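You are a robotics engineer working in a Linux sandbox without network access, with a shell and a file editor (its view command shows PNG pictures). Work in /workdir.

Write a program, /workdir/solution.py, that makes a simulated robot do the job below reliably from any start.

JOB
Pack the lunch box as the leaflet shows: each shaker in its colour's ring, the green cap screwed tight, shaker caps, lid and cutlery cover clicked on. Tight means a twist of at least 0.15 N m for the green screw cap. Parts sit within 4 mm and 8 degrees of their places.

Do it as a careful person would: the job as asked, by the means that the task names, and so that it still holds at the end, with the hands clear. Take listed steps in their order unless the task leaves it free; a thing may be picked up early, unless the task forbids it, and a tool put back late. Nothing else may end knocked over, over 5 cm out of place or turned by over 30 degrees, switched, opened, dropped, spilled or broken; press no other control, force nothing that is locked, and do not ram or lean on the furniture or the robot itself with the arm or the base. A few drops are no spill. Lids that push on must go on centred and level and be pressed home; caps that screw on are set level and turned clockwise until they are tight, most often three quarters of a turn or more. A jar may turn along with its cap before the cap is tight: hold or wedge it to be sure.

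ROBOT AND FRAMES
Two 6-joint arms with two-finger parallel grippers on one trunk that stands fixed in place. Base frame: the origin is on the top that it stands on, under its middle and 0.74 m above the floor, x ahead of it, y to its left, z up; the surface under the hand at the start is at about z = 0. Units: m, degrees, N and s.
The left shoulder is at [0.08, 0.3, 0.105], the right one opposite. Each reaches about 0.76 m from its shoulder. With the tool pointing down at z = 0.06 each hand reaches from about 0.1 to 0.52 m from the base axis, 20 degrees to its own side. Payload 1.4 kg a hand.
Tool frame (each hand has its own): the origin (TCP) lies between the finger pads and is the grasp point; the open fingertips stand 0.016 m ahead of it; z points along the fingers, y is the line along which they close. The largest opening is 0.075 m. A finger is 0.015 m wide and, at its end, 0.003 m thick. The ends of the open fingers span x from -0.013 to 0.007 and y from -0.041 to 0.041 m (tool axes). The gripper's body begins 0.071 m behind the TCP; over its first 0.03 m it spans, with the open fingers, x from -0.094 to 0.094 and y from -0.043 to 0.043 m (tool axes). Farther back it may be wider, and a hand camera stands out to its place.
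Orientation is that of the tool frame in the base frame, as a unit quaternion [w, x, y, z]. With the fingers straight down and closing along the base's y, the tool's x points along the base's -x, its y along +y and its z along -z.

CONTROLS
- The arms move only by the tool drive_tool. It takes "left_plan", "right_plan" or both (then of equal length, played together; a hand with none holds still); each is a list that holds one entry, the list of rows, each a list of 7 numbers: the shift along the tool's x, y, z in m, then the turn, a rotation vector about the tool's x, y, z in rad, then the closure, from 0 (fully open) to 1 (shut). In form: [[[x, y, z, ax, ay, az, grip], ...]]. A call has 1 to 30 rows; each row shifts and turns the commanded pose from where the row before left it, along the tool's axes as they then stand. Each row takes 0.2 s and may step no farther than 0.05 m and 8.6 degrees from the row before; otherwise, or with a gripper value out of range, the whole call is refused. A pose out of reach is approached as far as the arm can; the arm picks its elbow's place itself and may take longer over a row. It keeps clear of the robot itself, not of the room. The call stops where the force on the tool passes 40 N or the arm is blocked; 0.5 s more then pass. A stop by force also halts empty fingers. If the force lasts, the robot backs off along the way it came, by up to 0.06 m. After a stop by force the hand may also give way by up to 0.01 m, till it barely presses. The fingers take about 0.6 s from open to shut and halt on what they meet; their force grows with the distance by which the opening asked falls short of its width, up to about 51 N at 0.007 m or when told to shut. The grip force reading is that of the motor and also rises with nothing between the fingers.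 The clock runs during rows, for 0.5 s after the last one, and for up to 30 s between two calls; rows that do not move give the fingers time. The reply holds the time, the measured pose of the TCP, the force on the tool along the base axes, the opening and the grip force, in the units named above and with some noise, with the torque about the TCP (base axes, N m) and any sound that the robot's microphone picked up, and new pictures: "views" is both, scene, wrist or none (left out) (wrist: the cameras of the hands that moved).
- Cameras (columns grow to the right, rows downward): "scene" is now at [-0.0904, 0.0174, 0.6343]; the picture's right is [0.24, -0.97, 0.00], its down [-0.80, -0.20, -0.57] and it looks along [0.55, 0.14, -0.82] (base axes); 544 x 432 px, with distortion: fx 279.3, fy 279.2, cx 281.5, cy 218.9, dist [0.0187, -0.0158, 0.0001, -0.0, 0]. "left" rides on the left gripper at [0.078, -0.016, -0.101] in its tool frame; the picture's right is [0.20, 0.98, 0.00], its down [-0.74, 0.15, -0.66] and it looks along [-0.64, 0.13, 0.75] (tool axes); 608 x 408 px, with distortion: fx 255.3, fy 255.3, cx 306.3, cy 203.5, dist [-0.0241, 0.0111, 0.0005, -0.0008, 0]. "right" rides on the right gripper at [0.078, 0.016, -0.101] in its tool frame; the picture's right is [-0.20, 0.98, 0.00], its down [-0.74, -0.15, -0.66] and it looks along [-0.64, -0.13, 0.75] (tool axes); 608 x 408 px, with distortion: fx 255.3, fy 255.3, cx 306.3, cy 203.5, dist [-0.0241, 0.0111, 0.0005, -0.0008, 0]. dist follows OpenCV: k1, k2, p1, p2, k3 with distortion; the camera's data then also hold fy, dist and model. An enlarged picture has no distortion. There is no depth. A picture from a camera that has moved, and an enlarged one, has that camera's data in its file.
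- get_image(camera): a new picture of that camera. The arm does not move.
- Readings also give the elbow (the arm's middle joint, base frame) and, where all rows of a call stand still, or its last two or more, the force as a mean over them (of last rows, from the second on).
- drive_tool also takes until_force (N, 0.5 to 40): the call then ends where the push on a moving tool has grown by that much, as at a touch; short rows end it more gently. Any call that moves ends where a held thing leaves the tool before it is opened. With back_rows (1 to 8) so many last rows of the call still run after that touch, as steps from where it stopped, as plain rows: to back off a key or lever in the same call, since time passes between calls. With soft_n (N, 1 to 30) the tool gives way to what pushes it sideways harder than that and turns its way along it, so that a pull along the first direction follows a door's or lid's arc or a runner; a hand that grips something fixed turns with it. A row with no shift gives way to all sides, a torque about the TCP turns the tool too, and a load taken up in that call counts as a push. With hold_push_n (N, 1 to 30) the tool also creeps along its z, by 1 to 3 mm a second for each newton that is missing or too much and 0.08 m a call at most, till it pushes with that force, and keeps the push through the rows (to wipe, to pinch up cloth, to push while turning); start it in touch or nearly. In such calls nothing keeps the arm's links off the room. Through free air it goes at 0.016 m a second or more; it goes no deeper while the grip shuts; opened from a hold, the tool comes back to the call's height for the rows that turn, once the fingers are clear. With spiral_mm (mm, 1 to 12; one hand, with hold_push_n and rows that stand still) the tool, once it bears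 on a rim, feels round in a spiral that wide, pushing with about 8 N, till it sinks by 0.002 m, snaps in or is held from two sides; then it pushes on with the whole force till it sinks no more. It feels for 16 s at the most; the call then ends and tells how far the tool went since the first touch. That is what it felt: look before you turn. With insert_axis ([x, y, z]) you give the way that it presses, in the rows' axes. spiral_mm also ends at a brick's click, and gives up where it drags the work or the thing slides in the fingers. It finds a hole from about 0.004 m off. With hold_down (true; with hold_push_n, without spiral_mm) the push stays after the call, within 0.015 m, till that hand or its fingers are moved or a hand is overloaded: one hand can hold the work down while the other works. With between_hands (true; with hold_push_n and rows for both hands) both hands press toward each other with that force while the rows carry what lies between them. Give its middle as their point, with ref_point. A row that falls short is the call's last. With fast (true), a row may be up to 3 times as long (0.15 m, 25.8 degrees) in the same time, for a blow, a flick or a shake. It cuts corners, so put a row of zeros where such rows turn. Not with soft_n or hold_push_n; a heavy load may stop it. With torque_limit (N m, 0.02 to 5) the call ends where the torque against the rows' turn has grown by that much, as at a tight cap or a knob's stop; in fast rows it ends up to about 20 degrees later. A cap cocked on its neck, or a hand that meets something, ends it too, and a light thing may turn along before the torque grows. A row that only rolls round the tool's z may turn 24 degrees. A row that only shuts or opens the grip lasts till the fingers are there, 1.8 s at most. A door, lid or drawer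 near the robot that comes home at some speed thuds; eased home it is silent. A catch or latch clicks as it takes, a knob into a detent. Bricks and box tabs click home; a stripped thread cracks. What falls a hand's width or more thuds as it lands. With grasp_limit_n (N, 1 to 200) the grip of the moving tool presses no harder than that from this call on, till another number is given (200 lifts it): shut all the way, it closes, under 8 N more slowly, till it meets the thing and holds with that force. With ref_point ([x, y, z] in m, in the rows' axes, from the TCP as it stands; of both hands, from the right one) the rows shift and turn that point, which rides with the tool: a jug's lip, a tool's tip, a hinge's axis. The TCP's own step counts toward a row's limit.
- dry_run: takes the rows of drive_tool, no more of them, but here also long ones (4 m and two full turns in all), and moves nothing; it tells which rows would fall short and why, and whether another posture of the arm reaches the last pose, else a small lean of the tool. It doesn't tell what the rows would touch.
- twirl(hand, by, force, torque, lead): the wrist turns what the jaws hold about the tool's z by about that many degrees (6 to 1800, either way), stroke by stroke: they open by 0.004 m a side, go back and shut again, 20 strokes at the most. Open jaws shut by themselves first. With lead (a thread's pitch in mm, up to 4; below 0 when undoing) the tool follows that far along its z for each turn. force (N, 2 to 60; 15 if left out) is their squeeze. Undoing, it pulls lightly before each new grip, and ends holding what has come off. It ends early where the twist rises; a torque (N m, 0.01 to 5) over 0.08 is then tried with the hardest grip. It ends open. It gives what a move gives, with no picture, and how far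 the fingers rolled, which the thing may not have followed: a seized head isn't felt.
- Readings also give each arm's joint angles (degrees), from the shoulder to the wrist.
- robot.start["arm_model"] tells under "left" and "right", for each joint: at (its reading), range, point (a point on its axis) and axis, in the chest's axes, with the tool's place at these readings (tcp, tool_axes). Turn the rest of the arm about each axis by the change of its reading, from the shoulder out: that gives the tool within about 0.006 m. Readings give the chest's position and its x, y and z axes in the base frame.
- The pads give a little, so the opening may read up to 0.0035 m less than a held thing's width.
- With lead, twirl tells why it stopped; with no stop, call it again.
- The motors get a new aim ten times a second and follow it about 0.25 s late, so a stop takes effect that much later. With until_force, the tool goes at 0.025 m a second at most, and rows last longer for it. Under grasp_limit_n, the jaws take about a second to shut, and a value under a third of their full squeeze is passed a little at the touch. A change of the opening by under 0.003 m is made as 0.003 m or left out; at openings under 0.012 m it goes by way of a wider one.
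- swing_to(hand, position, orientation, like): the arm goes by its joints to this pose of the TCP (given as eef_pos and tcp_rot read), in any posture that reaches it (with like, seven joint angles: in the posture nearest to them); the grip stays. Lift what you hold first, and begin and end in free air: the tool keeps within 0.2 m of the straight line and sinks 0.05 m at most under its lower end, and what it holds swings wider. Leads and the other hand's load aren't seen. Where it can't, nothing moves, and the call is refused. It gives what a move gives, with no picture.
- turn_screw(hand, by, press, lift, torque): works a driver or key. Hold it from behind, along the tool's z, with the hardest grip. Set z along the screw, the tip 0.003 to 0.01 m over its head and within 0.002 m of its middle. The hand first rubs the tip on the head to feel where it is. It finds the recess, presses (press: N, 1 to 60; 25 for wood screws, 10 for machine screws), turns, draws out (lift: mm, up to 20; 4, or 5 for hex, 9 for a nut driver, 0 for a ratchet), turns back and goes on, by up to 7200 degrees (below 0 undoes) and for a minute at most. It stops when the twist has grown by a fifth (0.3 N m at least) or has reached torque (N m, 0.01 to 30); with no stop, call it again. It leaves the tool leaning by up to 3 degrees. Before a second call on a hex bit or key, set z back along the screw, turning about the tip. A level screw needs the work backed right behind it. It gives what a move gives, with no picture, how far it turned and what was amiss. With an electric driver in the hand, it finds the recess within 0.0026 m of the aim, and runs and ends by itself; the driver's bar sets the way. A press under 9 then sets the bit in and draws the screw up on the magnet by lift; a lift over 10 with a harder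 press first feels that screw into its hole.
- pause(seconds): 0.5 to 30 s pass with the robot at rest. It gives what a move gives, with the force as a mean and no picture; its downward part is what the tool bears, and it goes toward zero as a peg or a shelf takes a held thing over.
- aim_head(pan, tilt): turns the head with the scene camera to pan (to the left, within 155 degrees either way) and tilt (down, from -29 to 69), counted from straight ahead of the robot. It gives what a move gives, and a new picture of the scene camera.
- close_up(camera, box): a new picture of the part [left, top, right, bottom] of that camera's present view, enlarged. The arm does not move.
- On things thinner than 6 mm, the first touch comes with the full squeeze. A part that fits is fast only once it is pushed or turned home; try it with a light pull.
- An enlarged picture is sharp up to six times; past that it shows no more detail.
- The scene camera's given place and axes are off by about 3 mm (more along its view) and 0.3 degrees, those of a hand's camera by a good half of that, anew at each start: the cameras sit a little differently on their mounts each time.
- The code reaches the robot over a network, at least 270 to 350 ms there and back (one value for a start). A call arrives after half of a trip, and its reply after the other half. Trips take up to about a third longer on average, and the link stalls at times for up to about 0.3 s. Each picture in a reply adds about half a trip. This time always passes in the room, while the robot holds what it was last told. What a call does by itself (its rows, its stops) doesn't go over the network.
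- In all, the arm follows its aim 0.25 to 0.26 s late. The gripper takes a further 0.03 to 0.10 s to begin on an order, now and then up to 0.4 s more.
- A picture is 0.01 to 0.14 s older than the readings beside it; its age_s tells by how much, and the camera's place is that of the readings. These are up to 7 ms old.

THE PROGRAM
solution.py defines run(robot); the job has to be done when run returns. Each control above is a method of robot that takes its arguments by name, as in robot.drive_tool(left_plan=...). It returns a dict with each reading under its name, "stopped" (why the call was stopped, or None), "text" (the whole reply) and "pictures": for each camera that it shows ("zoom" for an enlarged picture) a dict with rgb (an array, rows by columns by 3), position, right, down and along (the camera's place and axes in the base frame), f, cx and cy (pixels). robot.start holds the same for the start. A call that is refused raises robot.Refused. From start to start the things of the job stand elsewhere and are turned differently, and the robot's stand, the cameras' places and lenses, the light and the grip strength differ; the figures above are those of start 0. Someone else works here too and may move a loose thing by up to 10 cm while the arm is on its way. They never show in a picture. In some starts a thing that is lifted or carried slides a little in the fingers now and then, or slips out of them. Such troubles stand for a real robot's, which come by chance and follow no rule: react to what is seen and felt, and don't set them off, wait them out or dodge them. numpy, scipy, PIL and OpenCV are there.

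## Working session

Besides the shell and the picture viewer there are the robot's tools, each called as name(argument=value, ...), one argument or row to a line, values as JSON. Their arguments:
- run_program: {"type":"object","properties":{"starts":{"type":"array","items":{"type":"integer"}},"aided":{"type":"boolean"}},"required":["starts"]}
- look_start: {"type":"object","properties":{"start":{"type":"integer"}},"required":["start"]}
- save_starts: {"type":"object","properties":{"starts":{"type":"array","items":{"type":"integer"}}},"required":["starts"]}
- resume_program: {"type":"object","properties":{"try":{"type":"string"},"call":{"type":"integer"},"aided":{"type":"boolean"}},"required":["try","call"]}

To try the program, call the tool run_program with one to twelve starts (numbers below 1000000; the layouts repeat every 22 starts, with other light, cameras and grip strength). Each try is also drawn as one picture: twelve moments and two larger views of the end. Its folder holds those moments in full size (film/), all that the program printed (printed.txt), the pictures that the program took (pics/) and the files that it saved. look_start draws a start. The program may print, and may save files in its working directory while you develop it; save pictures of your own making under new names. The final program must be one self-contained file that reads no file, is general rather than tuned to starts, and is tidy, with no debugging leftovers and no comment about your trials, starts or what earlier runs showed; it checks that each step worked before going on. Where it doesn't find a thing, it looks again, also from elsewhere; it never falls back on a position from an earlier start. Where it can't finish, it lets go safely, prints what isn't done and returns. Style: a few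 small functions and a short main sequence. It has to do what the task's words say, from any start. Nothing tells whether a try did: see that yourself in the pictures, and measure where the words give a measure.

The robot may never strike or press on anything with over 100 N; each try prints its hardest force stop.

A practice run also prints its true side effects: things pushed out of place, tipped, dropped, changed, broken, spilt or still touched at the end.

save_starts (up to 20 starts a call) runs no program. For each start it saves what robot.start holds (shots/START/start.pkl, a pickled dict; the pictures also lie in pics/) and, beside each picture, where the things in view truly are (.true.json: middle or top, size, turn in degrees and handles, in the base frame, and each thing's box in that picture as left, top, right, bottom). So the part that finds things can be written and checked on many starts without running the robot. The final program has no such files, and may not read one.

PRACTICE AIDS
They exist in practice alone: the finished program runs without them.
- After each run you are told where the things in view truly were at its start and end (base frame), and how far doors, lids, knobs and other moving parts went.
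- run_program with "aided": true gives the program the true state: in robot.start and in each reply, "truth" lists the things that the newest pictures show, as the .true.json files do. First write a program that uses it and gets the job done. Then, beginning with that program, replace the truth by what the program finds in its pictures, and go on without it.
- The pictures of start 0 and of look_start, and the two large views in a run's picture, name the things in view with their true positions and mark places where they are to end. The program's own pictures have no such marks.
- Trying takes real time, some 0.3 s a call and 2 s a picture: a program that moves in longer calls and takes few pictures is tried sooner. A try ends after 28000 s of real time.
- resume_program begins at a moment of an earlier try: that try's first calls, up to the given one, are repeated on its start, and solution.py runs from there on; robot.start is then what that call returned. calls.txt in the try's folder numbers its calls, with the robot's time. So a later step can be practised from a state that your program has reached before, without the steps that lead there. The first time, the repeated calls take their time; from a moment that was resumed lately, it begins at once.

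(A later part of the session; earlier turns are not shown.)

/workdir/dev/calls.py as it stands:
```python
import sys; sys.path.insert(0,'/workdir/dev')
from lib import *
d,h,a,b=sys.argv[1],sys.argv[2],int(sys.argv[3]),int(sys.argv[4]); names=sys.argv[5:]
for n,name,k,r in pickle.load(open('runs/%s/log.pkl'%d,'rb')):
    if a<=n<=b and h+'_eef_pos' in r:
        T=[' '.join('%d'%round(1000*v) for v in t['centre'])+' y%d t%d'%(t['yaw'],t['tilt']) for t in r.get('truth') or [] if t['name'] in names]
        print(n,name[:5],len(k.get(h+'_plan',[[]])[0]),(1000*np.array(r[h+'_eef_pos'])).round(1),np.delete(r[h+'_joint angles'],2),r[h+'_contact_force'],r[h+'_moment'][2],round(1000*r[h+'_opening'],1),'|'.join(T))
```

```bash
cd /workdir; python3 dev/calls.py 025_start50 left 156 186 'short divider' 'long divider' 'lunch box' | cut -c1-220; grep -h "^  *down\|caught\|^--- \|TRUE" runs/02[345]*/log.txt | sed 's/  */ /g' | awk '/--- /{k=$2} k=="long"||k=="short"' | grep -v "^---" | head -0; for d in runs/02[345]*; do echo $d $(awk '/--- (long|short)/{k=1} /--- frit/{k=0} k' $d/log.txt | grep "^--- \|plan\| down\|TRUE" | sed 's/  */ /g; s/divider//; s/None.*//; s/plan [a-z]* *[0-9.]*//' | head -8 | awk '/down/{print "d",$0; next} {print}' | cut -c1-42 | tr '\n' ' '); done
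```

```text
156 drive 3 [442.  326.4  42.2] [  2.3  24.7  93.3  58.7  89.4 -79.2] [0.1, -0.2, 2.2] -0.04 20.0 269 383 21 y121 t0|270 383 22 y121 t0|439 358 24 y-84 t0
157 drive 3 [441.3 326.1  40.4] [  2.5  25.   93.3  58.7  89.8 -78.9] [-2.3, 0.4, 1.0] -0.03 2.1 269 383 21 y121 t0|270 383 22 y121 t0|439 358 24 y-84 t1
159 drive 8 [439.  326.7  85.5] [  2.4  23.6  85.   69.3  89.8 -78.9] [1.0, 0.3, -1.6] 0.02 2.1 269 383 21 y121 t0|270 383 22 y121 t0|437 359 68 y-84 t1
160 drive 25 [292.2 400.   85.5] [-25.    4.1 109.1  64.8  89.7   8.4] [0.6, -0.4, 0.0] -0.01 2.1 269 383 21 y121 t0|270 383 22 y121 t0|264 378 69 y31 t0
163 drive 13 [289.7 400.6  80.8] [-25.6   8.5 106.2  68.3  89.    7.7] [-0.4, 1.0, 1.0] -0.04 2.1 269 383 21 y121 t0|270 383 22 y121 t0|260 380 68 y31 t4
164 drive 3 [289.6 400.5  80.7] [-25.6   8.5 106.2  68.3  89.    7.7] [-0.8, 1.0, 1.0] -0.04 2.1 269 383 21 y121 t0|270 383 22 y121 t0|260 379 68 y31 t4
165 drive 11 [296.5 403.5  63. ] [-25.6  11.6 106.9  65.3  89.    7.7] [0.8, 1.0, 5.8] -0.03 2.1 269 383 21 y121 t0|269 383 22 y121 t0|266 382 52 y31 t7
166 drive 5 [296.4 403.6  60.2] [-25.7   7.7 111.2  60.5  88.9   7.7] [4.6, 3.1, 7.2] -0.03 2.3 269 382 21 y121 t0|269 383 22 y121 t0|266 382 50 y31 t9
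167 drive 6 [295.2 402.7  48.6] [-25.5   6.3 115.2  55.9  89.1   7.9] [4.7, 2.8, 6.2] 0.0 2.1 269 382 21 y121 t0|269 383 22 y121 t0|265 381 43 y31 t15
168 drive 3 [294.9 402.6  48.1] [-25.5   5.8 115.8  55.3  89.1   7.9] [4.0, 2.7, 7.3] -0.09 2.1 269 382 21 y121 t0|269 383 22 y121 t0|265 381 42 y31 t16
169 drive 7 [294.5 402.7  46.9] [-25.5   6.  116.   55.1  89.1   7.9] [1.9, 1.8, 13.5] -0.07 2.1 269 382 21 y121 t0|269 383 22 y121 t0|265 381 42 y31 t16
170 drive 4 [294.3 402.7  46.7] [-25.5   6.  116.   55.1  89.1   8. ] [1.7, 1.7, 14.7] -0.05 2.1 269 382 21 y121 t0|269 383 22 y121 t0|265 381 42 y31 t16
171 drive 4 [294.1 402.7  46.4] [-25.6   6.  116.1  55.1  89.1   7.9] [1.9, 0.5, 16.9] -0.03 2.1 269 382 21 y121 t0|268 382 22 y121 t0|265 381 42 y31 t16
172 drive 3 [294.6 402.9  44.5] [-25.5   6.  116.4  54.5  89.2   7.9] [2.7, 3.1, 20.4] -0.03 2.1 269 382 21 y121 t0|268 382 22 y121 t0|265 381 42 y31 t18
173 drive 3 [295.1 402.8  46.3] [-25.6   5.8 116.2  54.7  89.1   7.9] [0.9, 0.8, 5.7] -0.04 2.1 269 382 21 y121 t0|268 382 22 y121 t0|265 381 42 y31 t18
174 drive 7 [286.8 400.4  79.2] [-26.2   8.1 107.   68.   88.5   7.3] [-1.9, -1.7, -1.1] 0.02 2.1 269 382 21 y121 t0|268 382 22 y121 t0|258 379 79 y31 t24
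175 drive 7 [286.8 399.8 114.1] [-26.1   7.3 100.   76.1  88.4   7.4] [0.2, -0.4, -1.7] 0.01 2.1 269 382 21 y121 t0|268 382 22 y121 t0|258 379 114 y31 t25
176 drive 15 [284.8 555.6 119.8] [-47.   22.2  78.7  76.5  89.6 -15. ] [0.5, -0.1, 1.0] -0.02 2.1 269 382 21 y121 t0|268 382 22 y121 t0|256 532 115 y29 t19
177 drive 25 [285.4 556.2  42.9] [-46.9  24.4  93.3  60.   89.8 -14.8] [0.6, 0.4, 12.3] -0.02 2.1 269 382 21 y121 t0|268 382 22 y121 t0|257 531 39 y29 t19
178 drive 3 [285.1 556.1  44.2] [-46.9  24.3  93.2  60.2  89.7 -14.8] [0.0, 0.5, 3.3] 0.02 2.1 269 382 21 y121 t0|268 382 22 y121 t0|257 531 39 y29 t19
179 drive 3 [285.2 555.9  44.2] [-46.9  24.3  93.2  60.2  89.7 -14.8] [0.4, 0.8, 0.3] 0.01 13.3 269 382 21 y121 t0|268 382 22 y121 t0|260 532 18 y29 t0
180 drive 3 [285.  556.3  39.5] [-47.2  24.3  94.2  58.9  89.3 -14.8] [0.8, 0.6, 0.6] -0.05 13.3 269 382 21 y121 t0|268 382 22 y121 t0|260 532 18 y29 t0
181 drive 5 [285.9 556.9  35.8] [-47.2  24.7  94.4  58.3  89.3 -14.8] [0.0, 0.6, 1.4] -0.02 13.3 269 382 21 y121 t0|268 382 22 y121 t0|260 532 18 y29 t0
182 drive 3 [285.8 556.8  35.6] [-47.2  24.8  94.4  58.3  89.3 -14.8] [-0.4, 0.9, 1.5] -0.01 13.3 269 382 21 y121 t0|268 382 22 y121 t0|260 532 18 y29 t0
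183 drive 3 [285.7 556.8  35.4] [-47.2  24.8  94.4  58.3  89.3 -14.8] [0.1, 0.2, 5.2] -0.06 2.1 269 382 21 y121 t0|268 382 22 y121 t0|261 532 18 y30 t1
185 drive 9 [283.5 553.4  85.1] [-47.1  22.7  86.1  69.5  89.2 -14.7] [-0.5, 0.2, -1.5] 0.02 2.1 269 382 21 y121 t0|268 382 22 y121 t0|258 529 67 y30 t1
186 drive 15 [291.6 402.5  86.7] [-25.8   4.2 108.6  65.2  89.2   7.8] [0.3, -0.3, 0.7] 0.03 2.1 269 382 21 y121 t0|268 382 22 y121 t0|264 381 71 y31 t1
runs/023_start25 --- long # 79 ('left', 12.0) d down [-0.3 0.9 0.8 0.1 -0. -0.1] TRUE [0. 0. 4. 0.] tilt 0 top 40 --- short # 121 ('left', 12.0) d down [ 2.5 0.1 9.5 -0.2 -1.1 -0.2] d down [-1.5 0.4 1. 0.2 0.6 -0.1]
runs/023_start44 --- long # 79 ('left', -12.0) d down [-0. 0.2 3. 0. 0.2 0. ] TRUE [ -0.1 1. 4. 180. ] tilt 0 top 40 --- short # 113 ('left', 0.0) d down [-0.4 0.4 1.1 0.4 -0.2 0. ] TRUE [ -0.9 -1.1 4. -90. ] tilt 0 top 40
runs/023_start46 --- long # 80 ('left', 0.0) d down [-0.4 0.5 0.6 0.1 -0.2 -0.1] TRUE [-1. 0.1 4. 0. ] tilt 0 top 40 --- short # 124 ('left', 0.0) d down [-0.5 0.3 0.3 -0.2 -0.1 -0.1] TRUE [ 0. 0. 4. -91.] tilt 0 top 40
runs/023_start48 --- long # 83 ('right', 0.0) d down [ 0.7 -0.5 23.1 -1.1 -0.6 0.2] d down [ 1.1 -0.5 23.5 -1.1 -1.2 0. ] d down [-1.6 -0.1 22.1 -1. -0.6 -0.1] d down [ 2. -0.2 20.7 -0.3 -1.6 -0.3] d down [ 0.6 -0.2 21.8 -0.4 -1.4 -0.2] d down [-3.9 1.7 19. 0. -0.4 -0.7]
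runs/023_start57 --- long # 80 ('left', 0.0) d down [-0.6 1.2 18.8 -1. 0.6 -0.1] d down [-1.3 1.6 16.9 -0.6 0.8 -0. ] d down [ 0.3 0.7 16.8 -0.7 -0.1 -0.4] d down [ 1. 0. 14.1 -0.4 -0.6 -0.5] d down [ 4.4 -0.9 13. -0.7 -1.3 -0.1] d down [ 4.5 -1.6 12.8 -0.8 -1.2 0.2]
runs/023_start60 --- long # 119 ('left', 0.0) d down [ 0.9 0.3 22.9 -0.8 -1. -0.4] d down [-1.6 -0.5 1.3 0.1 0.1 0. ] TRUE [-1. 0. 4. 0.] tilt 0 top 40 --- short # 167 ('left', 0.0) d down [ 0.3 1.4 0.4 0. -0.4 -0.1]
runs/024_start23 --- long # 80 ('left', 0.0) d down [-0.9 1.2 1.3 0.5 0. 0.1] TRUE [ 0. 0. 4. 180.] tilt 0 top 40 --- short # 124 ('left', 0.0) d down [-1. -1. 3.2 0.3 0.3 -0.1] TRUE [ -1. 0.1 4. -90. ] tilt 0 top 40
runs/024_start24 --- long # 79 ('left', 0.0) d down [ 2.1 -0.5 1.1 -0.4 -0.6 -0. ] TRUE [ 1. 0.1 4. 180. ] tilt 0 top 40 --- short # 120 ('left', 0.0) d down [ 1. 0.8 0.9 0.1 -0.3 -0.1] TRUE [ 0. -0. 4. 90.] tilt 0 top 40
runs/024_start28 --- long # 82 ('left', 0.0) --- long # 163 ('left', 0.0) --- long # 175 ('left', -12.0) --- long # 207 ('left', 35.0)
runs/024_start32 --- long # 81 ('left', 0.0) d down [ 1. 0.4 0.8 -0. -0.6 0.1] TRUE [ 0. -0. 4. 180.] tilt 0 top 40 --- short # 110 ('left', 0.0) d down [ 0.9 -0.8 1.3 0.2 -0.2 0.1] TRUE [ 0. -0. 4. -89.] tilt 0 top 40
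runs/024_start33 --- long # 87 ('left', 24.0) d down [-0. 3. 0.2 0.5 -0. 0.1] TRUE [-0.1 1. 4. -0. ] tilt 0 top 40 --- short # 115 ('left', 12.0) d down [ 0.2 -1.8 0.5 0. 0.2 -0. ] TRUE [-0.1 1. 4. 91. ] tilt 0 top 40
runs/024_start48 --- long # 83 ('right', 0.0) d down [ 0.6 -0.3 1.4 0.2 -0.4 -0. ] TRUE [ 1. -0. 4. -0.] tilt 0 top 40 --- short # 109 ('right', 0.0) d down [-3. 1.6 9.7 1.3 0.4 0.1] d down [-0.1 2.1 1.5 0.5 -0.1 -0.3]
runs/024_start57 --- long # 80 ('left', 0.0) --- long # 162 ('left', 0.0) --- long # 238 ('left', 0.0) --- long # 311 ('left', 0.0)
runs/025_start15 --- long # 81 ('left', 0.0) d down [-1.1 0.2 3.3 0. 0.4 -0. ] TRUE [ 0.1 1. 4. 180. ] tilt 0 top 40 --- short # 112 ('left', 0.0) d down [ 0.6 -0.2 0.5 0.2 0.1 0.1] TRUE [-0. 0. 4. 90.] tilt 0 top 40
runs/025_start17 --- long # 81 ('left', 0.0) d down [-1.2 0.4 1.1 0.2 0.4 -0.2] TRUE [ 0. 0. 4. 180.] tilt 0 top 40 --- short # 112 ('left', 0.0) d down [0.3 0.2 0.4 0.2 0.2 0.3] TRUE [ -0. -1. 4. -90.] tilt 0 top 40
runs/025_start19 --- long # 81 ('left', -12.0) d down [-0.3 2.2 3.7 0.6 0.4 -0.1] TRUE [ -0.9 1.1 4. -180. ] tilt 0 top 40 --- short # 114 ('left', 0.0) d down [-0.3 -1.3 1.6 0. -0. -0.1] TRUE [ 0. 0. 4. -90.] tilt 0 top 40
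runs/025_start49 --- long # 83 ('left', 0.0) d down [ 1.8 -1.4 2.9 -0.5 -0.2 0. ] TRUE [ 0. -0. 4. 180.] tilt 0 top 40 --- short # 125 ('left', 0.0) d down [ 0.4 0.8 2.3 -0.4 -0.3 -0. ] TRUE [ 0. -0. 4. 90.] tilt 0 top 40
runs/025_start50 --- long # 105 ('left', 0.0) d down [ 0.4 0.2 2.3 0.1 -0.4 -0.1] TRUE [-0.5 -0.9 4. 0. ] tilt 0 top 40 --- short # 149 ('left', 0.0) d down [ 2.7 -0.6 10.1 -0.1 -0.8 0. ] d down [ 4.5 -0.8 7. 0.1 -1. -0.1]
runs/025_start51 --- long # 82 ('left', 12.0) d down [-0.2 0.5 1.1 0.2 0. -0. ] TRUE [1. 0. 4. 0.] tilt 0 top 40 --- short # 111 ('left', 12.0) d down [-0.5 -0.5 1.1 0.1 0.1 -0.1] TRUE [ 0. -0. 4. 90.] tilt 0 top 40
runs/025_start52 --- long # 80 ('left', 24.0) d down [-3.5 -0. 19.8 0.4 -1. 0.5] d down [-1. 0.7 29.5 1.4 -1.1 0.6] d down [17.3 8.3 13.4 1.5 -4.9 -1.1] d down [ 0.4 0.3 28.2 1.3 -1.4 0.6] d down [17.1 7.6 14.1 1.6 -5.1 -0.9] d down [18.3 8.6 15.2 1.7 -5.5 -1. ]
runs/025_start79 --- long # 81 ('left', 0.0) d down [ 0.3 1.8 21. -1.4 0.2 0. ] d down [-5.4 1.7 19.6 -1. 1.7 -0.5] d down [ 5.5 -3.8 17.6 -2. -1.5 -0.1] d down [-4.3 -0.3 17.2 -1.3 1.4 -0.3] d down [-6.8 4.3 30. -1.3 1.9 -0.8] d down [-6.1 0.9 20.1 -1.3 2. -0.4]
```

```bash
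cd /workdir; cat tmp/dv.py | head -30; cat dev/sv.py | head -40; python3 dev/mont.py 4 0.5 $(ls runs/025_start50/fits/1[5-9]*short_divider.jpg | sed -n '2,5p') $(ls runs/025_start51/fits/1*short_divider.jpg | sed -n '2,3p') $(ls runs/025_start19/fits/1*short_divider.jpg | sed -n '2,3p')
```

```text
import sys; sys.path.insert(0,'/workdir/dev')
from sv import *
def V(k):
    v=View.__new__(View); v.__dict__=dict(k['view']); v.smooth=cv2.GaussianBlur(np.float32(v.rgb),(0,0),.7); v.screens=hand_bodies(k['tool'],v.opening); return v
def truth(k):
    t=k['truth'][k['name']][0]; b=truth_pose(k['truth']['lunch box'][0]); L=t['size'][0]*1000
    c=carried(k['parts']['box']@inv(b),1000*np.array(t['centre'])); return c,np.degrees(np.arcsin((1000*np.diff(t['foot_top_z'])[0]-36)/L))
for d,name,ref in [('023_start57','long divider',238),('023_start48','long divider',222),('023_start60','long divider',129),('023_start25','short divider',133),('021_start24','short divider',None)]:
    K=[k for k in pickle.load(open('runs/'+d+'/kept.pkl','rb')) if k['name']==name and name in k['truth'] and 'lunch box' in k['truth']]
    r=next(k for k in K if ref in(None,k['n'])); kind=THINGS[name]; c,p=truth(r)
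    oth=lambda k:[(THINGS[n].solids,at) for n,at in k['parts'].items() if n!=name]
    g=level(r['guess'],c[2]-18); f=Fit([V(r)],kind.solids,g,(0,1,0,.3,0,.5),4,oth(r),r['tool']); off=inv(r['tool'])@f.pose
    print(d,'ref',r['n'],round(f.score,2),twist(inv(g)@f.pose).round(2),'true pitch %.1f'%p)
    for k in K:
        v=V(k); out=''
        for lo,span in(((.5,.05,5,.05,5,.03),5),((1,.05,8,.05,12,.03),14)):
            f=Fit([v],kind.solids,k['tool']@off,lo,span,oth(k),k['tool']); c,p=truth(k)
            out+=' | sc %.2f dz %.1f pitch %.1f dbt %s'%(f.score,carried(f.pose,[0,0,18])[2]-c[2],twist(inv(level(f.pose))@f.pose)[4],f.doubt[[2,4]].round(1))
        print('  ',k['n'],'true pitch %.1f z %.0f'%(p,c[2]),out)
"""Offline surveys: recorded head tiles and the truth at that time."""
import sys; sys.path.insert(0,'/workdir/dev')
from lib import *
import lib
TRUE={'box':'lunch box','lid':'lunch box lid','cover':'cutlery cover','frittata':'frittata square','tomato':'orange tomato','pot':'dressing pot','green cap':'green screw cap','white cap':'white shaker cap','black cap':'black shaker cap','spoon':'travel spoon','fork':'travel fork'}
def surveys():
    out=[]
    for d in sorted(glob.glob('/workdir/runs/0*')):
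        P=sorted(glob.glob(d+'/pics/*zoom.png'))
        if len(P)<12: continue
        if os.path.exists(d+'/truth.json'): out.append((d,P[:-1],json.load(open(d+'/truth.json'))))
        elif os.path.exists(d+'/log.pkl') and int(d.split('/')[-1][:3])>=12 and int(os.path.basename(P[11])[:3])<30:
            T={}
            for n,name,k,r in pickle.load(open(d+'/log.pkl','rb'))[:27]:
                for t in r.get('truth') or []: T[(t['name'],tuple(np.round(np.array(t['centre'])*100)))]=t
            if T: out.append((d,P[:12],list(T.values())))
    return out
def tiles(P): return [View(load_pic(f)) for f in P]
def true_poses(T,name):
    n=name.rstrip(' 123'); return [truth_pose(t) for t in T if t['name']==TRUE.get(n,n)]
```

View /workdir/tmp/a.png

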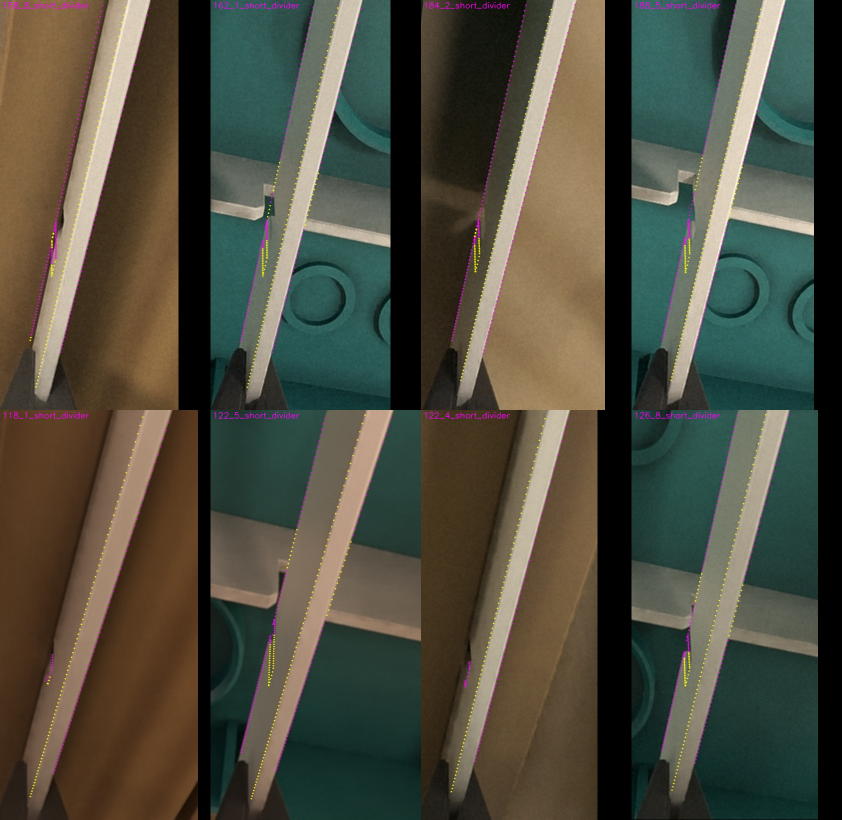

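```bash
cd /workdir; wc -l src/*; cat src/a_geometry.py src/b_solids.py src/c_parts.py
```

```text
   66 src/a_geometry.py
  117 src/b_solids.py
  107 src/c_parts.py
  199 src/d_fit.py
   99 src/e_kin.py
   72 src/f_search.py
  188 src/g_arm.py
  122 src/h_scene.py
  106 src/i_route.py
  104 src/j_calibrate.py
   95 src/k_plan.py
  475 src/l_moves.py
  123 src/m_job.py
 1873 total
"""Packs the lunch box as its leaflet shows. Lengths are in mm, angles in degrees; a pose is a 4 x 4 matrix."""
from collections import namedtuple
from contextlib import suppress
from copy import copy
from functools import cached_property, lru_cache
from itertools import product

import cv2
import numpy as np
from numpy.linalg import inv, norm
from scipy.optimize import least_squares
from scipy.spatial import ConvexHull
from scipy.spatial.distance import cdist
from scipy.spatial.transform import Rotation

cv2.setNumThreads(1)


# ---------------------------------------------------------------- poses

def pose(shift=(0, 0, 0), turn=(0, 0, 0)):
    """The pose with this shift and this rotation vector."""
    result = np.eye(4)
    result[:3, :3] = cv2.Rodrigues(np.radians(np.asarray(turn, float)))[0]
    result[:3, 3] = shift
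    return result


def shift(x=0.0, y=0.0, z=0.0):
    return pose((x, y, z))


def turn(x=0.0, y=0.0, z=0.0):
    return pose(turn=(x, y, z))


def twist(of):
    """The shift and the rotation vector of a pose, as six numbers."""
    return np.r_[of[:3, 3], Rotation.from_matrix(of[:3, :3]).as_rotvec(degrees=True)]


def carried(by, points):
    return np.asarray(points, float) @ by[:3, :3].T + by[:3, 3]


def apart(first, second):
    """How far two poses lie from each other, seen from above."""
    return norm(first[:2, 3] - second[:2, 3])


def heading(vector):
    return np.degrees(np.arctan2(vector[1], vector[0]))


def wrapped(angle, period=360.0):
    return (angle + period / 2) % period - period / 2


def lean(of):
    """The angle between a pose's z axis and the upright."""
    return np.degrees(np.arccos(np.clip(of[2, 2], -1, 1)))


def level(of, z=None):
    """The upright pose at the same place and with the same heading."""
    return pose((of[0, 3], of[1, 3], of[2, 3] if z is None else z), (0, 0, heading(of[:, 0])))
# ---------------------------------------------------------------- solids

def block(length, width, low, high, x=0.0, y=0.0):
    return np.array([(x + i * length / 2, y + j * width / 2, z) for i in (-1, 1) for j in (-1, 1) for z in (low, high)])


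def lathe(profile, x=0.0, y=0.0, sides=24):
    """The points of a round body, from pairs of radius and height."""
    angle = np.arange(sides) * 2 * np.pi / sides
    return np.vstack([np.c_[x + r * np.cos(angle), y + r * np.sin(angle), np.full(sides, z)] for r, z in profile])


def drum(radius, low, high, x=0.0, y=0.0):
    return lathe([(radius, low), (radius, high)], x, y)


def globe(radius):
    return lathe([(radius * np.cos(a), radius * np.sin(a)) for a in np.radians(np.arange(-81, 82, 18))], sides=20)


def rounded(length, width, low, high, radius, x=0.0, y=0.0):
    """A block with all edges rounded."""
    corners = block(length - 2 * radius, width - 2 * radius, low + radius, high - radius, x, y)
    bulge = lathe([(radius * np.cos(a), radius * np.sin(a)) for a in np.radians([-90, -60, -30, 0, 30, 60, 90])], sides=12)
    return (corners[:, None] + bulge).reshape(-1, 3)


class Solid:
    """A convex body of one colour, less a convex hollow that opens where it meets the body's faces."""

    def __init__(self, colour, points, hollow=None):
        self.colour = colour
        self.points = np.asarray(points, float)
        self.middle = (self.points.min(0) + self.points.max(0)) / 2
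        self.radius = norm(self.points - self.middle, axis=1).max()
        hulls = [ConvexHull(p) for p in (points, hollow) if p is not None]
        self.planes = [np.unique(hull.equations.round(5), axis=0) for hull in hulls]
        self.edges = np.concatenate([self._edges(hull) for hull in hulls])
        if hollow is not None:
            outer, inner = self.planes
            self.planes[1] = inner[norm(inner[:, None] - outer, axis=2).min(1) > 1e-3]

    @staticmethod
    def _edges(hull):
        """For each edge: its two ends and the normals of its two faces."""
        face, corner = np.nonzero(hull.neighbors > np.arange(len(hull.neighbors))[:, None])
        ends = [hull.points[hull.simplices[face, (corner + k) % 3]] for k in (1, 2)]
        normals = [hull.equations[face, :3], hull.equations[hull.neighbors[face, corner], :3]]
        return np.stack(ends + normals, 1)[(normals[0] * normals[1]).sum(1) < 0.9999]

    @staticmethod
    def _span(planes, eye, rays):
        """Where rays enter and leave a convex hull, and the faces there."""
        slope = rays @ planes[:, :3].T
        reach = -(planes[:, :3] @ eye + planes[:, 3]) / np.where(slope == 0, 1e-12, slope)
        enter, leave = np.where(slope < 0, reach, -np.inf), np.where(slope >= 0, reach, np.inf)
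        return enter.max(1), leave.min(1), planes[enter.argmax(1), :3], -planes[leave.argmin(1), :3]

    def hit(self, eye, rays):
        """How far unit rays go to this solid (infinite where they miss it), and its normal there."""
        depth, normal = np.full(len(rays), np.inf), np.zeros((len(rays), 3))
        way = self.middle - eye
        near = way @ way - (rays @ way) ** 2 < self.radius ** 2
        if near.any():
            enter, leave, facing, _ = self._span(self.planes[0], eye, rays[near])
            if len(self.planes) > 1:
                first, last, _, inner = self._span(self.planes[1], eye, rays[near])
                through = (first <= enter + 0.01) & (last > enter)
                enter, facing = np.where(through, last, enter), np.where(through[:, None], inner, facing)
            depth[near], normal[near] = np.where((enter < leave - 0.01) & (enter > 0), enter, np.inf), facing
        return depth, normal

    def distance(self, points):
        """How far points lie outside this solid, at the least."""
        outside = [(points @ planes[:, :3].T + planes[:, 3]).max(-1) for planes in self.planes]
        return outside[0] if len(outside) == 1 else np.maximum(outside[0], -outside[1])

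    def rim(self, count):
        """Points round the footprint: their places, their outward normals, and the solid's bottom and top there."""
        corners = self.points[ConvexHull(self.points[:, :2]).vertices, :2]
        sides = np.roll(corners, -1, 0) - corners
        lengths = norm(sides, axis=1)
        ends = np.sqrt(lengths).cumsum()
        mark = (np.arange(count) + 0.5) * ends[-1] / count
        side = np.searchsorted(ends, mark)
        places = corners[side] + sides[side] * (1 - (ends[side] - mark) / np.sqrt(lengths[side]))[:, None]
        normals = sides[side, ::-1] * (1, -1) / lengths[side, None]
        spans = [self._span(self.planes[0], np.r_[point, 0], np.array([[0, 0, 1.0]]))[:2] for point in places - 1.2 * normals]
        return places, normals, np.array(spans)[..., 0]


def cast(bodies, eye, rays):
    """Traces unit rays to bodies (pairs of solids and pose). Gives depth, colour name and normal for each ray."""
    depth, colour, normal = np.full(len(rays), np.inf), np.full(len(rays), 'wood', 'U8'), np.zeros((len(rays), 3))
    for solids, at in bodies:
        own_eye, own_rays = carried(inv(at), eye), rays @ at[:3, :3]
        for solid in solids:
            reach, facing = solid.hit(own_eye, own_rays)
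            nearer = reach < depth
            depth[nearer], colour[nearer], normal[nearer] = reach[nearer], solid.colour, facing[nearer] @ at[:3, :3].T
    return depth, colour, normal


def clearance(points, margins, bodies):
    """For each set of points: how far all of them keep from the table and from the bodies, beyond their margins."""
    gaps = points[..., 2] - margins + 8
    low, high = (points - margins[:, None]).min((0, 1)) - 20, (points + margins[:, None]).max((0, 1)) + 20
    for solids, at in bodies:
        for solid in solids:
            corners = carried(at, solid.points)
            if (corners.min(0) > high).any() or (corners.max(0) < low).any():
                continue
            near = ((points - carried(at, solid.middle)) ** 2).sum(-1) < (solid.radius + margins + 20) ** 2
            if near.any():
                apart = solid.distance(carried(inv(at), points[near])) - np.broadcast_to(margins, near.shape)[near]
                gaps[near] = np.minimum(gaps[near], apart)
    return np.minimum(gaps.min(-1), 20)
# ---------------------------------------------------------------- parts

# For each colour: its tint less that of the table's wood, and how much that varies.
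COLOURS = {
    'wood': ((0, 0, 0), (0.45, 0.04, 0.06)),
    'teal': ((-0.5, -0.85, 0.27), (0.6, 0.22, 0.08)),
    'white': ((0.25, -0.12, 0.21), (0.3, 0.04, 0.05)),
    'black': ((-1.3, -0.08, 0.17), (0.3, 0.1, 0.1)),
    'steel': ((-0.27, -0.11, 0.18), (0.2, 0.04, 0.05)),
    'green': ((-0.33, -0.55, -0.65), (0.4, 0.12, 0.2)),
    'orange': ((-0.29, 0.43, -0.58), (0.4, 0.08, 0.2)),
    'tomato': ((-0.33, 0.18, -1.2), (0.4, 0.06, 0.3)),
    'blue': ((-0.15, -0.62, 0.65), (0.4, 0.14, 0.12)),
    'yellow': ((-0.1, 0.02, -0.39), (0.3, 0.1, 0.11)),
    'amber': ((-0.69, 0.1, -0.6), (0.3, 0.05, 0.18)),
    'slate': ((-0.23, -0.21, 0.47), (0.35, 0.06, 0.06)),
    'walnut': ((-1.0, 0.18, -0.15), (0.3, 0.06, 0.08)),
    'oak': ((-0.4, 0.06, -0.12), (0.3, 0.05, 0.08)),
    'robot': ((-1.2, -0.1, 0.2), (0.4, 0.1, 0.1)),
}


class Kind:
    """A kind of thing, with its origin under its middle and x along its length.

    It looks the same after a turn by `period` (0: round). The first `telling` solids are those to search for, in
    steps of `step`, at the height `foot`; a find needs that `merit`. Each of the `holds` is a heading, a place along
    and across it, and the width there; the fingers cover the heights `pads` and close with `force`."""

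    def __init__(self, solids, period, step, telling=1, merit=0.45, foot=0, holds=(), pads=(0, 0), force=50):
        self.solids, self.period, self.step, self.merit, self.foot = solids, period, step, merit, foot
        self.holds, self.pads, self.force, self.soft = holds, pads, force, force < 5
        self.rims = [(solid.colour, *solid.rim(32 // telling)) for solid in solids[:telling]]
        self.hem = np.concatenate([np.c_[places, spans[:, k]] for _, places, _, spans in self.rims for k in (0, 1)])
        self.points = np.concatenate([solid.points for solid in solids])
        self.radius, self.height = norm(self.points[:, :2], axis=1).max(), self.points[:, 2].max()
        self.thin = np.ptp(self.points[:, 1]) < 5


def ring(colour, bore, x):
    """A ring on the box's floor, with its lead-in."""
    return [Solid(colour, drum(bore + 3, FLOOR, 11.1, x, ROW), drum(bore, FLOOR, 11.1, x, ROW)),
            Solid(colour, drum(bore + 3, 11.1, 13.3, x, ROW), lathe([(bore, 11.1), (bore + 2.8, 13.3)], x, ROW))]


def slot(angle, wall):
    """The two ribs on a wall of the box that take a divider."""
    profile = ((2, FLOOR), (5, FLOOR), (2, 35.5), (5, 39.5), (4.2, 39.5))
    return [Solid('teal', carried(turn(z=angle), [(x, side * y, z) for x in (wall - 5, wall) for y, z in profile])) for side in (-1, 1)]


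def shaker(colour):
    solids = [Solid(colour, drum(10, 0, 35.5)), Solid('steel', lathe([(8.1, 35.5), (8.1, 40.5), (7, 42.7)]))]
    return Kind(solids, 0, 2.5, 2, holds=[(0, 0, 0, 20)], pads=(19, 35), force=25)


def shaker_cap(colour):
    return Kind([Solid(colour, lathe([(11.9, 0), (11.9, 11.2), (7, 12)]))], 0, 2.5, holds=[(0, 0, 0, 23.8)], pads=(1.5, 11))


def cutlery(colour, head):
    solids = [Solid(colour, rounded(93, 10.2, 0, 8, 2.8, -21)), Solid(colour, head)]
    return Kind(solids, 360, 3, 2, foot=12, holds=[(0, -5, 0, 10), (180, 5, 0, 10)], pads=(1, 8), force=25)


def divider(length, notch, places):
    solids = [Solid('white', block(length, 3, 0, 36), block(4, 3, notch, notch + 18))]
    return Kind(solids, 180, 5, foot=6, holds=[(0, x, 0, 3) for x in places], pads=(18, 36))


FLOOR, ROW = 3.6, 35.75
POT_X, SALT_X, PEPPER_X, SEATS_X = 28.6, 66.6, 95.3, (88.7, 22.9, 55.8)
BOX = Kind([Solid('teal', block(226, 146, 0, 42), block(220, 140, FLOOR, 42)),
            *ring('white', 10.75, SALT_X), *ring('black', 10.75, PEPPER_X), *ring('teal', 20.75, POT_X),
            *slot(0, 110), *slot(90, 70), *slot(180, 110), *slot(270, 70),
            *(Solid('teal', drum(11, FLOOR, 5.5, x, -ROW), drum(8, FLOOR, 5.5, x, -ROW)) for x in SEATS_X)], 360, 9,
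           holds=[(angle, 25, across, 3) for angle, across in ((0, 71.5), (0, -71.5), (180, 71.5), (180, -71.5))], pads=(26, 42))
LID = Kind([Solid('teal', block(233.5, 153.5, 0, 25)),
            Solid('teal', np.r_[block(149.5, 55.5, 25, 35.8), block(145.3, 51.3, 38, 38)], block(144.5, 50.5, 25, 38)),
            Solid('teal', block(144.5, 2.6, 25, 34.3))], 180, 9, holds=[(0, 0, 0, 55.5)], pads=(27, 38))
COVER = Kind([Solid('white', block(157, 62.6, 0, 9)), Solid('white', block(48.5, 11.4, 9, 20))], 180, 5,
             holds=[(0, 0, 0, 12), (90, 0, 0, 50)], pads=(10.5, 20))
LONG_DIVIDER, SHORT_DIVIDER = divider(219, 18, [0]), divider(139, 0, [-18, 28])
ICE_PACK = Kind([Solid('blue', rounded(92, 45, 0, 36, 3.5))], 180, 5, holds=[(0, 0, 0, 45)], pads=(19, 33), force=25)
FRITTATA = Kind([Solid('yellow', rounded(43, 43, 0, 30, 3))], 90, 4, holds=[(0, 0, 0, 43)], pads=(13, 28), force=3)
TOMATO = Kind([Solid('tomato', globe(12.3) + (0, 0, 12))], 0, 2.5, holds=[(0, 0, 0, 24)], pads=(7, 18), force=3)
POT = Kind([Solid('amber', drum(20, 0, 34)), Solid('white', lathe([(17.2, 34), (17.2, 42.7), (16, 44)]), drum(14, 34, 44))],
           0, 2.5, 2, holds=[(0, 0, 0, 40)], pads=(18, 34), force=15)
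SALT, PEPPER, WHITE_CAP, BLACK_CAP = shaker('white'), shaker('black'), shaker_cap('white'), shaker_cap('black')
GREEN_CAP = Kind([Solid('green', lathe([(21.2, 0), (21.2, 11.9), (18.5, 15.5)]))], 0, 3, holds=[(0, 0, 0, 43)], pads=(1.5, 12))
SPOON = cutlery('green', lathe([(6, 0.2), (10, 8)]) * (2.24, 1, 1) + (46, 0, 0))
FORK = cutlery('orange', np.r_[block(31.5, 20, 2.5, 5.5, 51.75), block(1, 9, 2.5, 5.5, 25.5)])

LEAFLET = Kind([Solid('teal', carried(turn(y=30), block(0.6, 94.5, 13, 75, -0.3, -150))),
                Solid('white', [(x, y, z) for x, z in ((0, 0), (151, 262), (186, 0)) for y in (-213, 213)])], 360, 8)
BOARD = Kind([Solid('walnut', block(240, 226, 0, 10)), Solid('yellow', block(214, 200, 10, 40))], 180, 9, merit=0.2)
TRAY = Kind([Solid('slate', block(146, 62, 0, 6))], 180, 6)
DISH = Kind([Solid('white', block(163, 46, 0, 6))], 180, 5)
RACK = Kind([Solid('oak', block(100, 15, 0, 19, 0, y)) for y in (-31, -13, 13, 31)], 180, 5)
REST = Kind([Solid('oak', block(10, 86, 0, 12, x)) for x in (-42, 42)], 180, 5)
RACKED = Kind([Solid('white', block(219, 3, 6, 42, 0, 22)), Solid('white', block(139, 3, 6, 42, 0, -22)), *RACK.solids], 360, 5, 2)

THINGS = {'leaflet': LEAFLET, 'box': BOX, 'lid': LID, 'cover': COVER, 'rack': RACK, 'long divider': LONG_DIVIDER,
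          'short divider': SHORT_DIVIDER, 'board': BOARD, 'tray': TRAY, 'dish': DISH, 'ice pack': ICE_PACK,
          'frittata 1': FRITTATA, 'frittata 2': FRITTATA, 'tomato 1': TOMATO, 'tomato 2': TOMATO, 'tomato 3': TOMATO,
          'pot': POT, 'salt shaker': SALT, 'pepper shaker': PEPPER, 'green cap': GREEN_CAP, 'white cap': WHITE_CAP,
          'black cap': BLACK_CAP, 'spoon': SPOON, 'fork': FORK, 'rest': REST}
```

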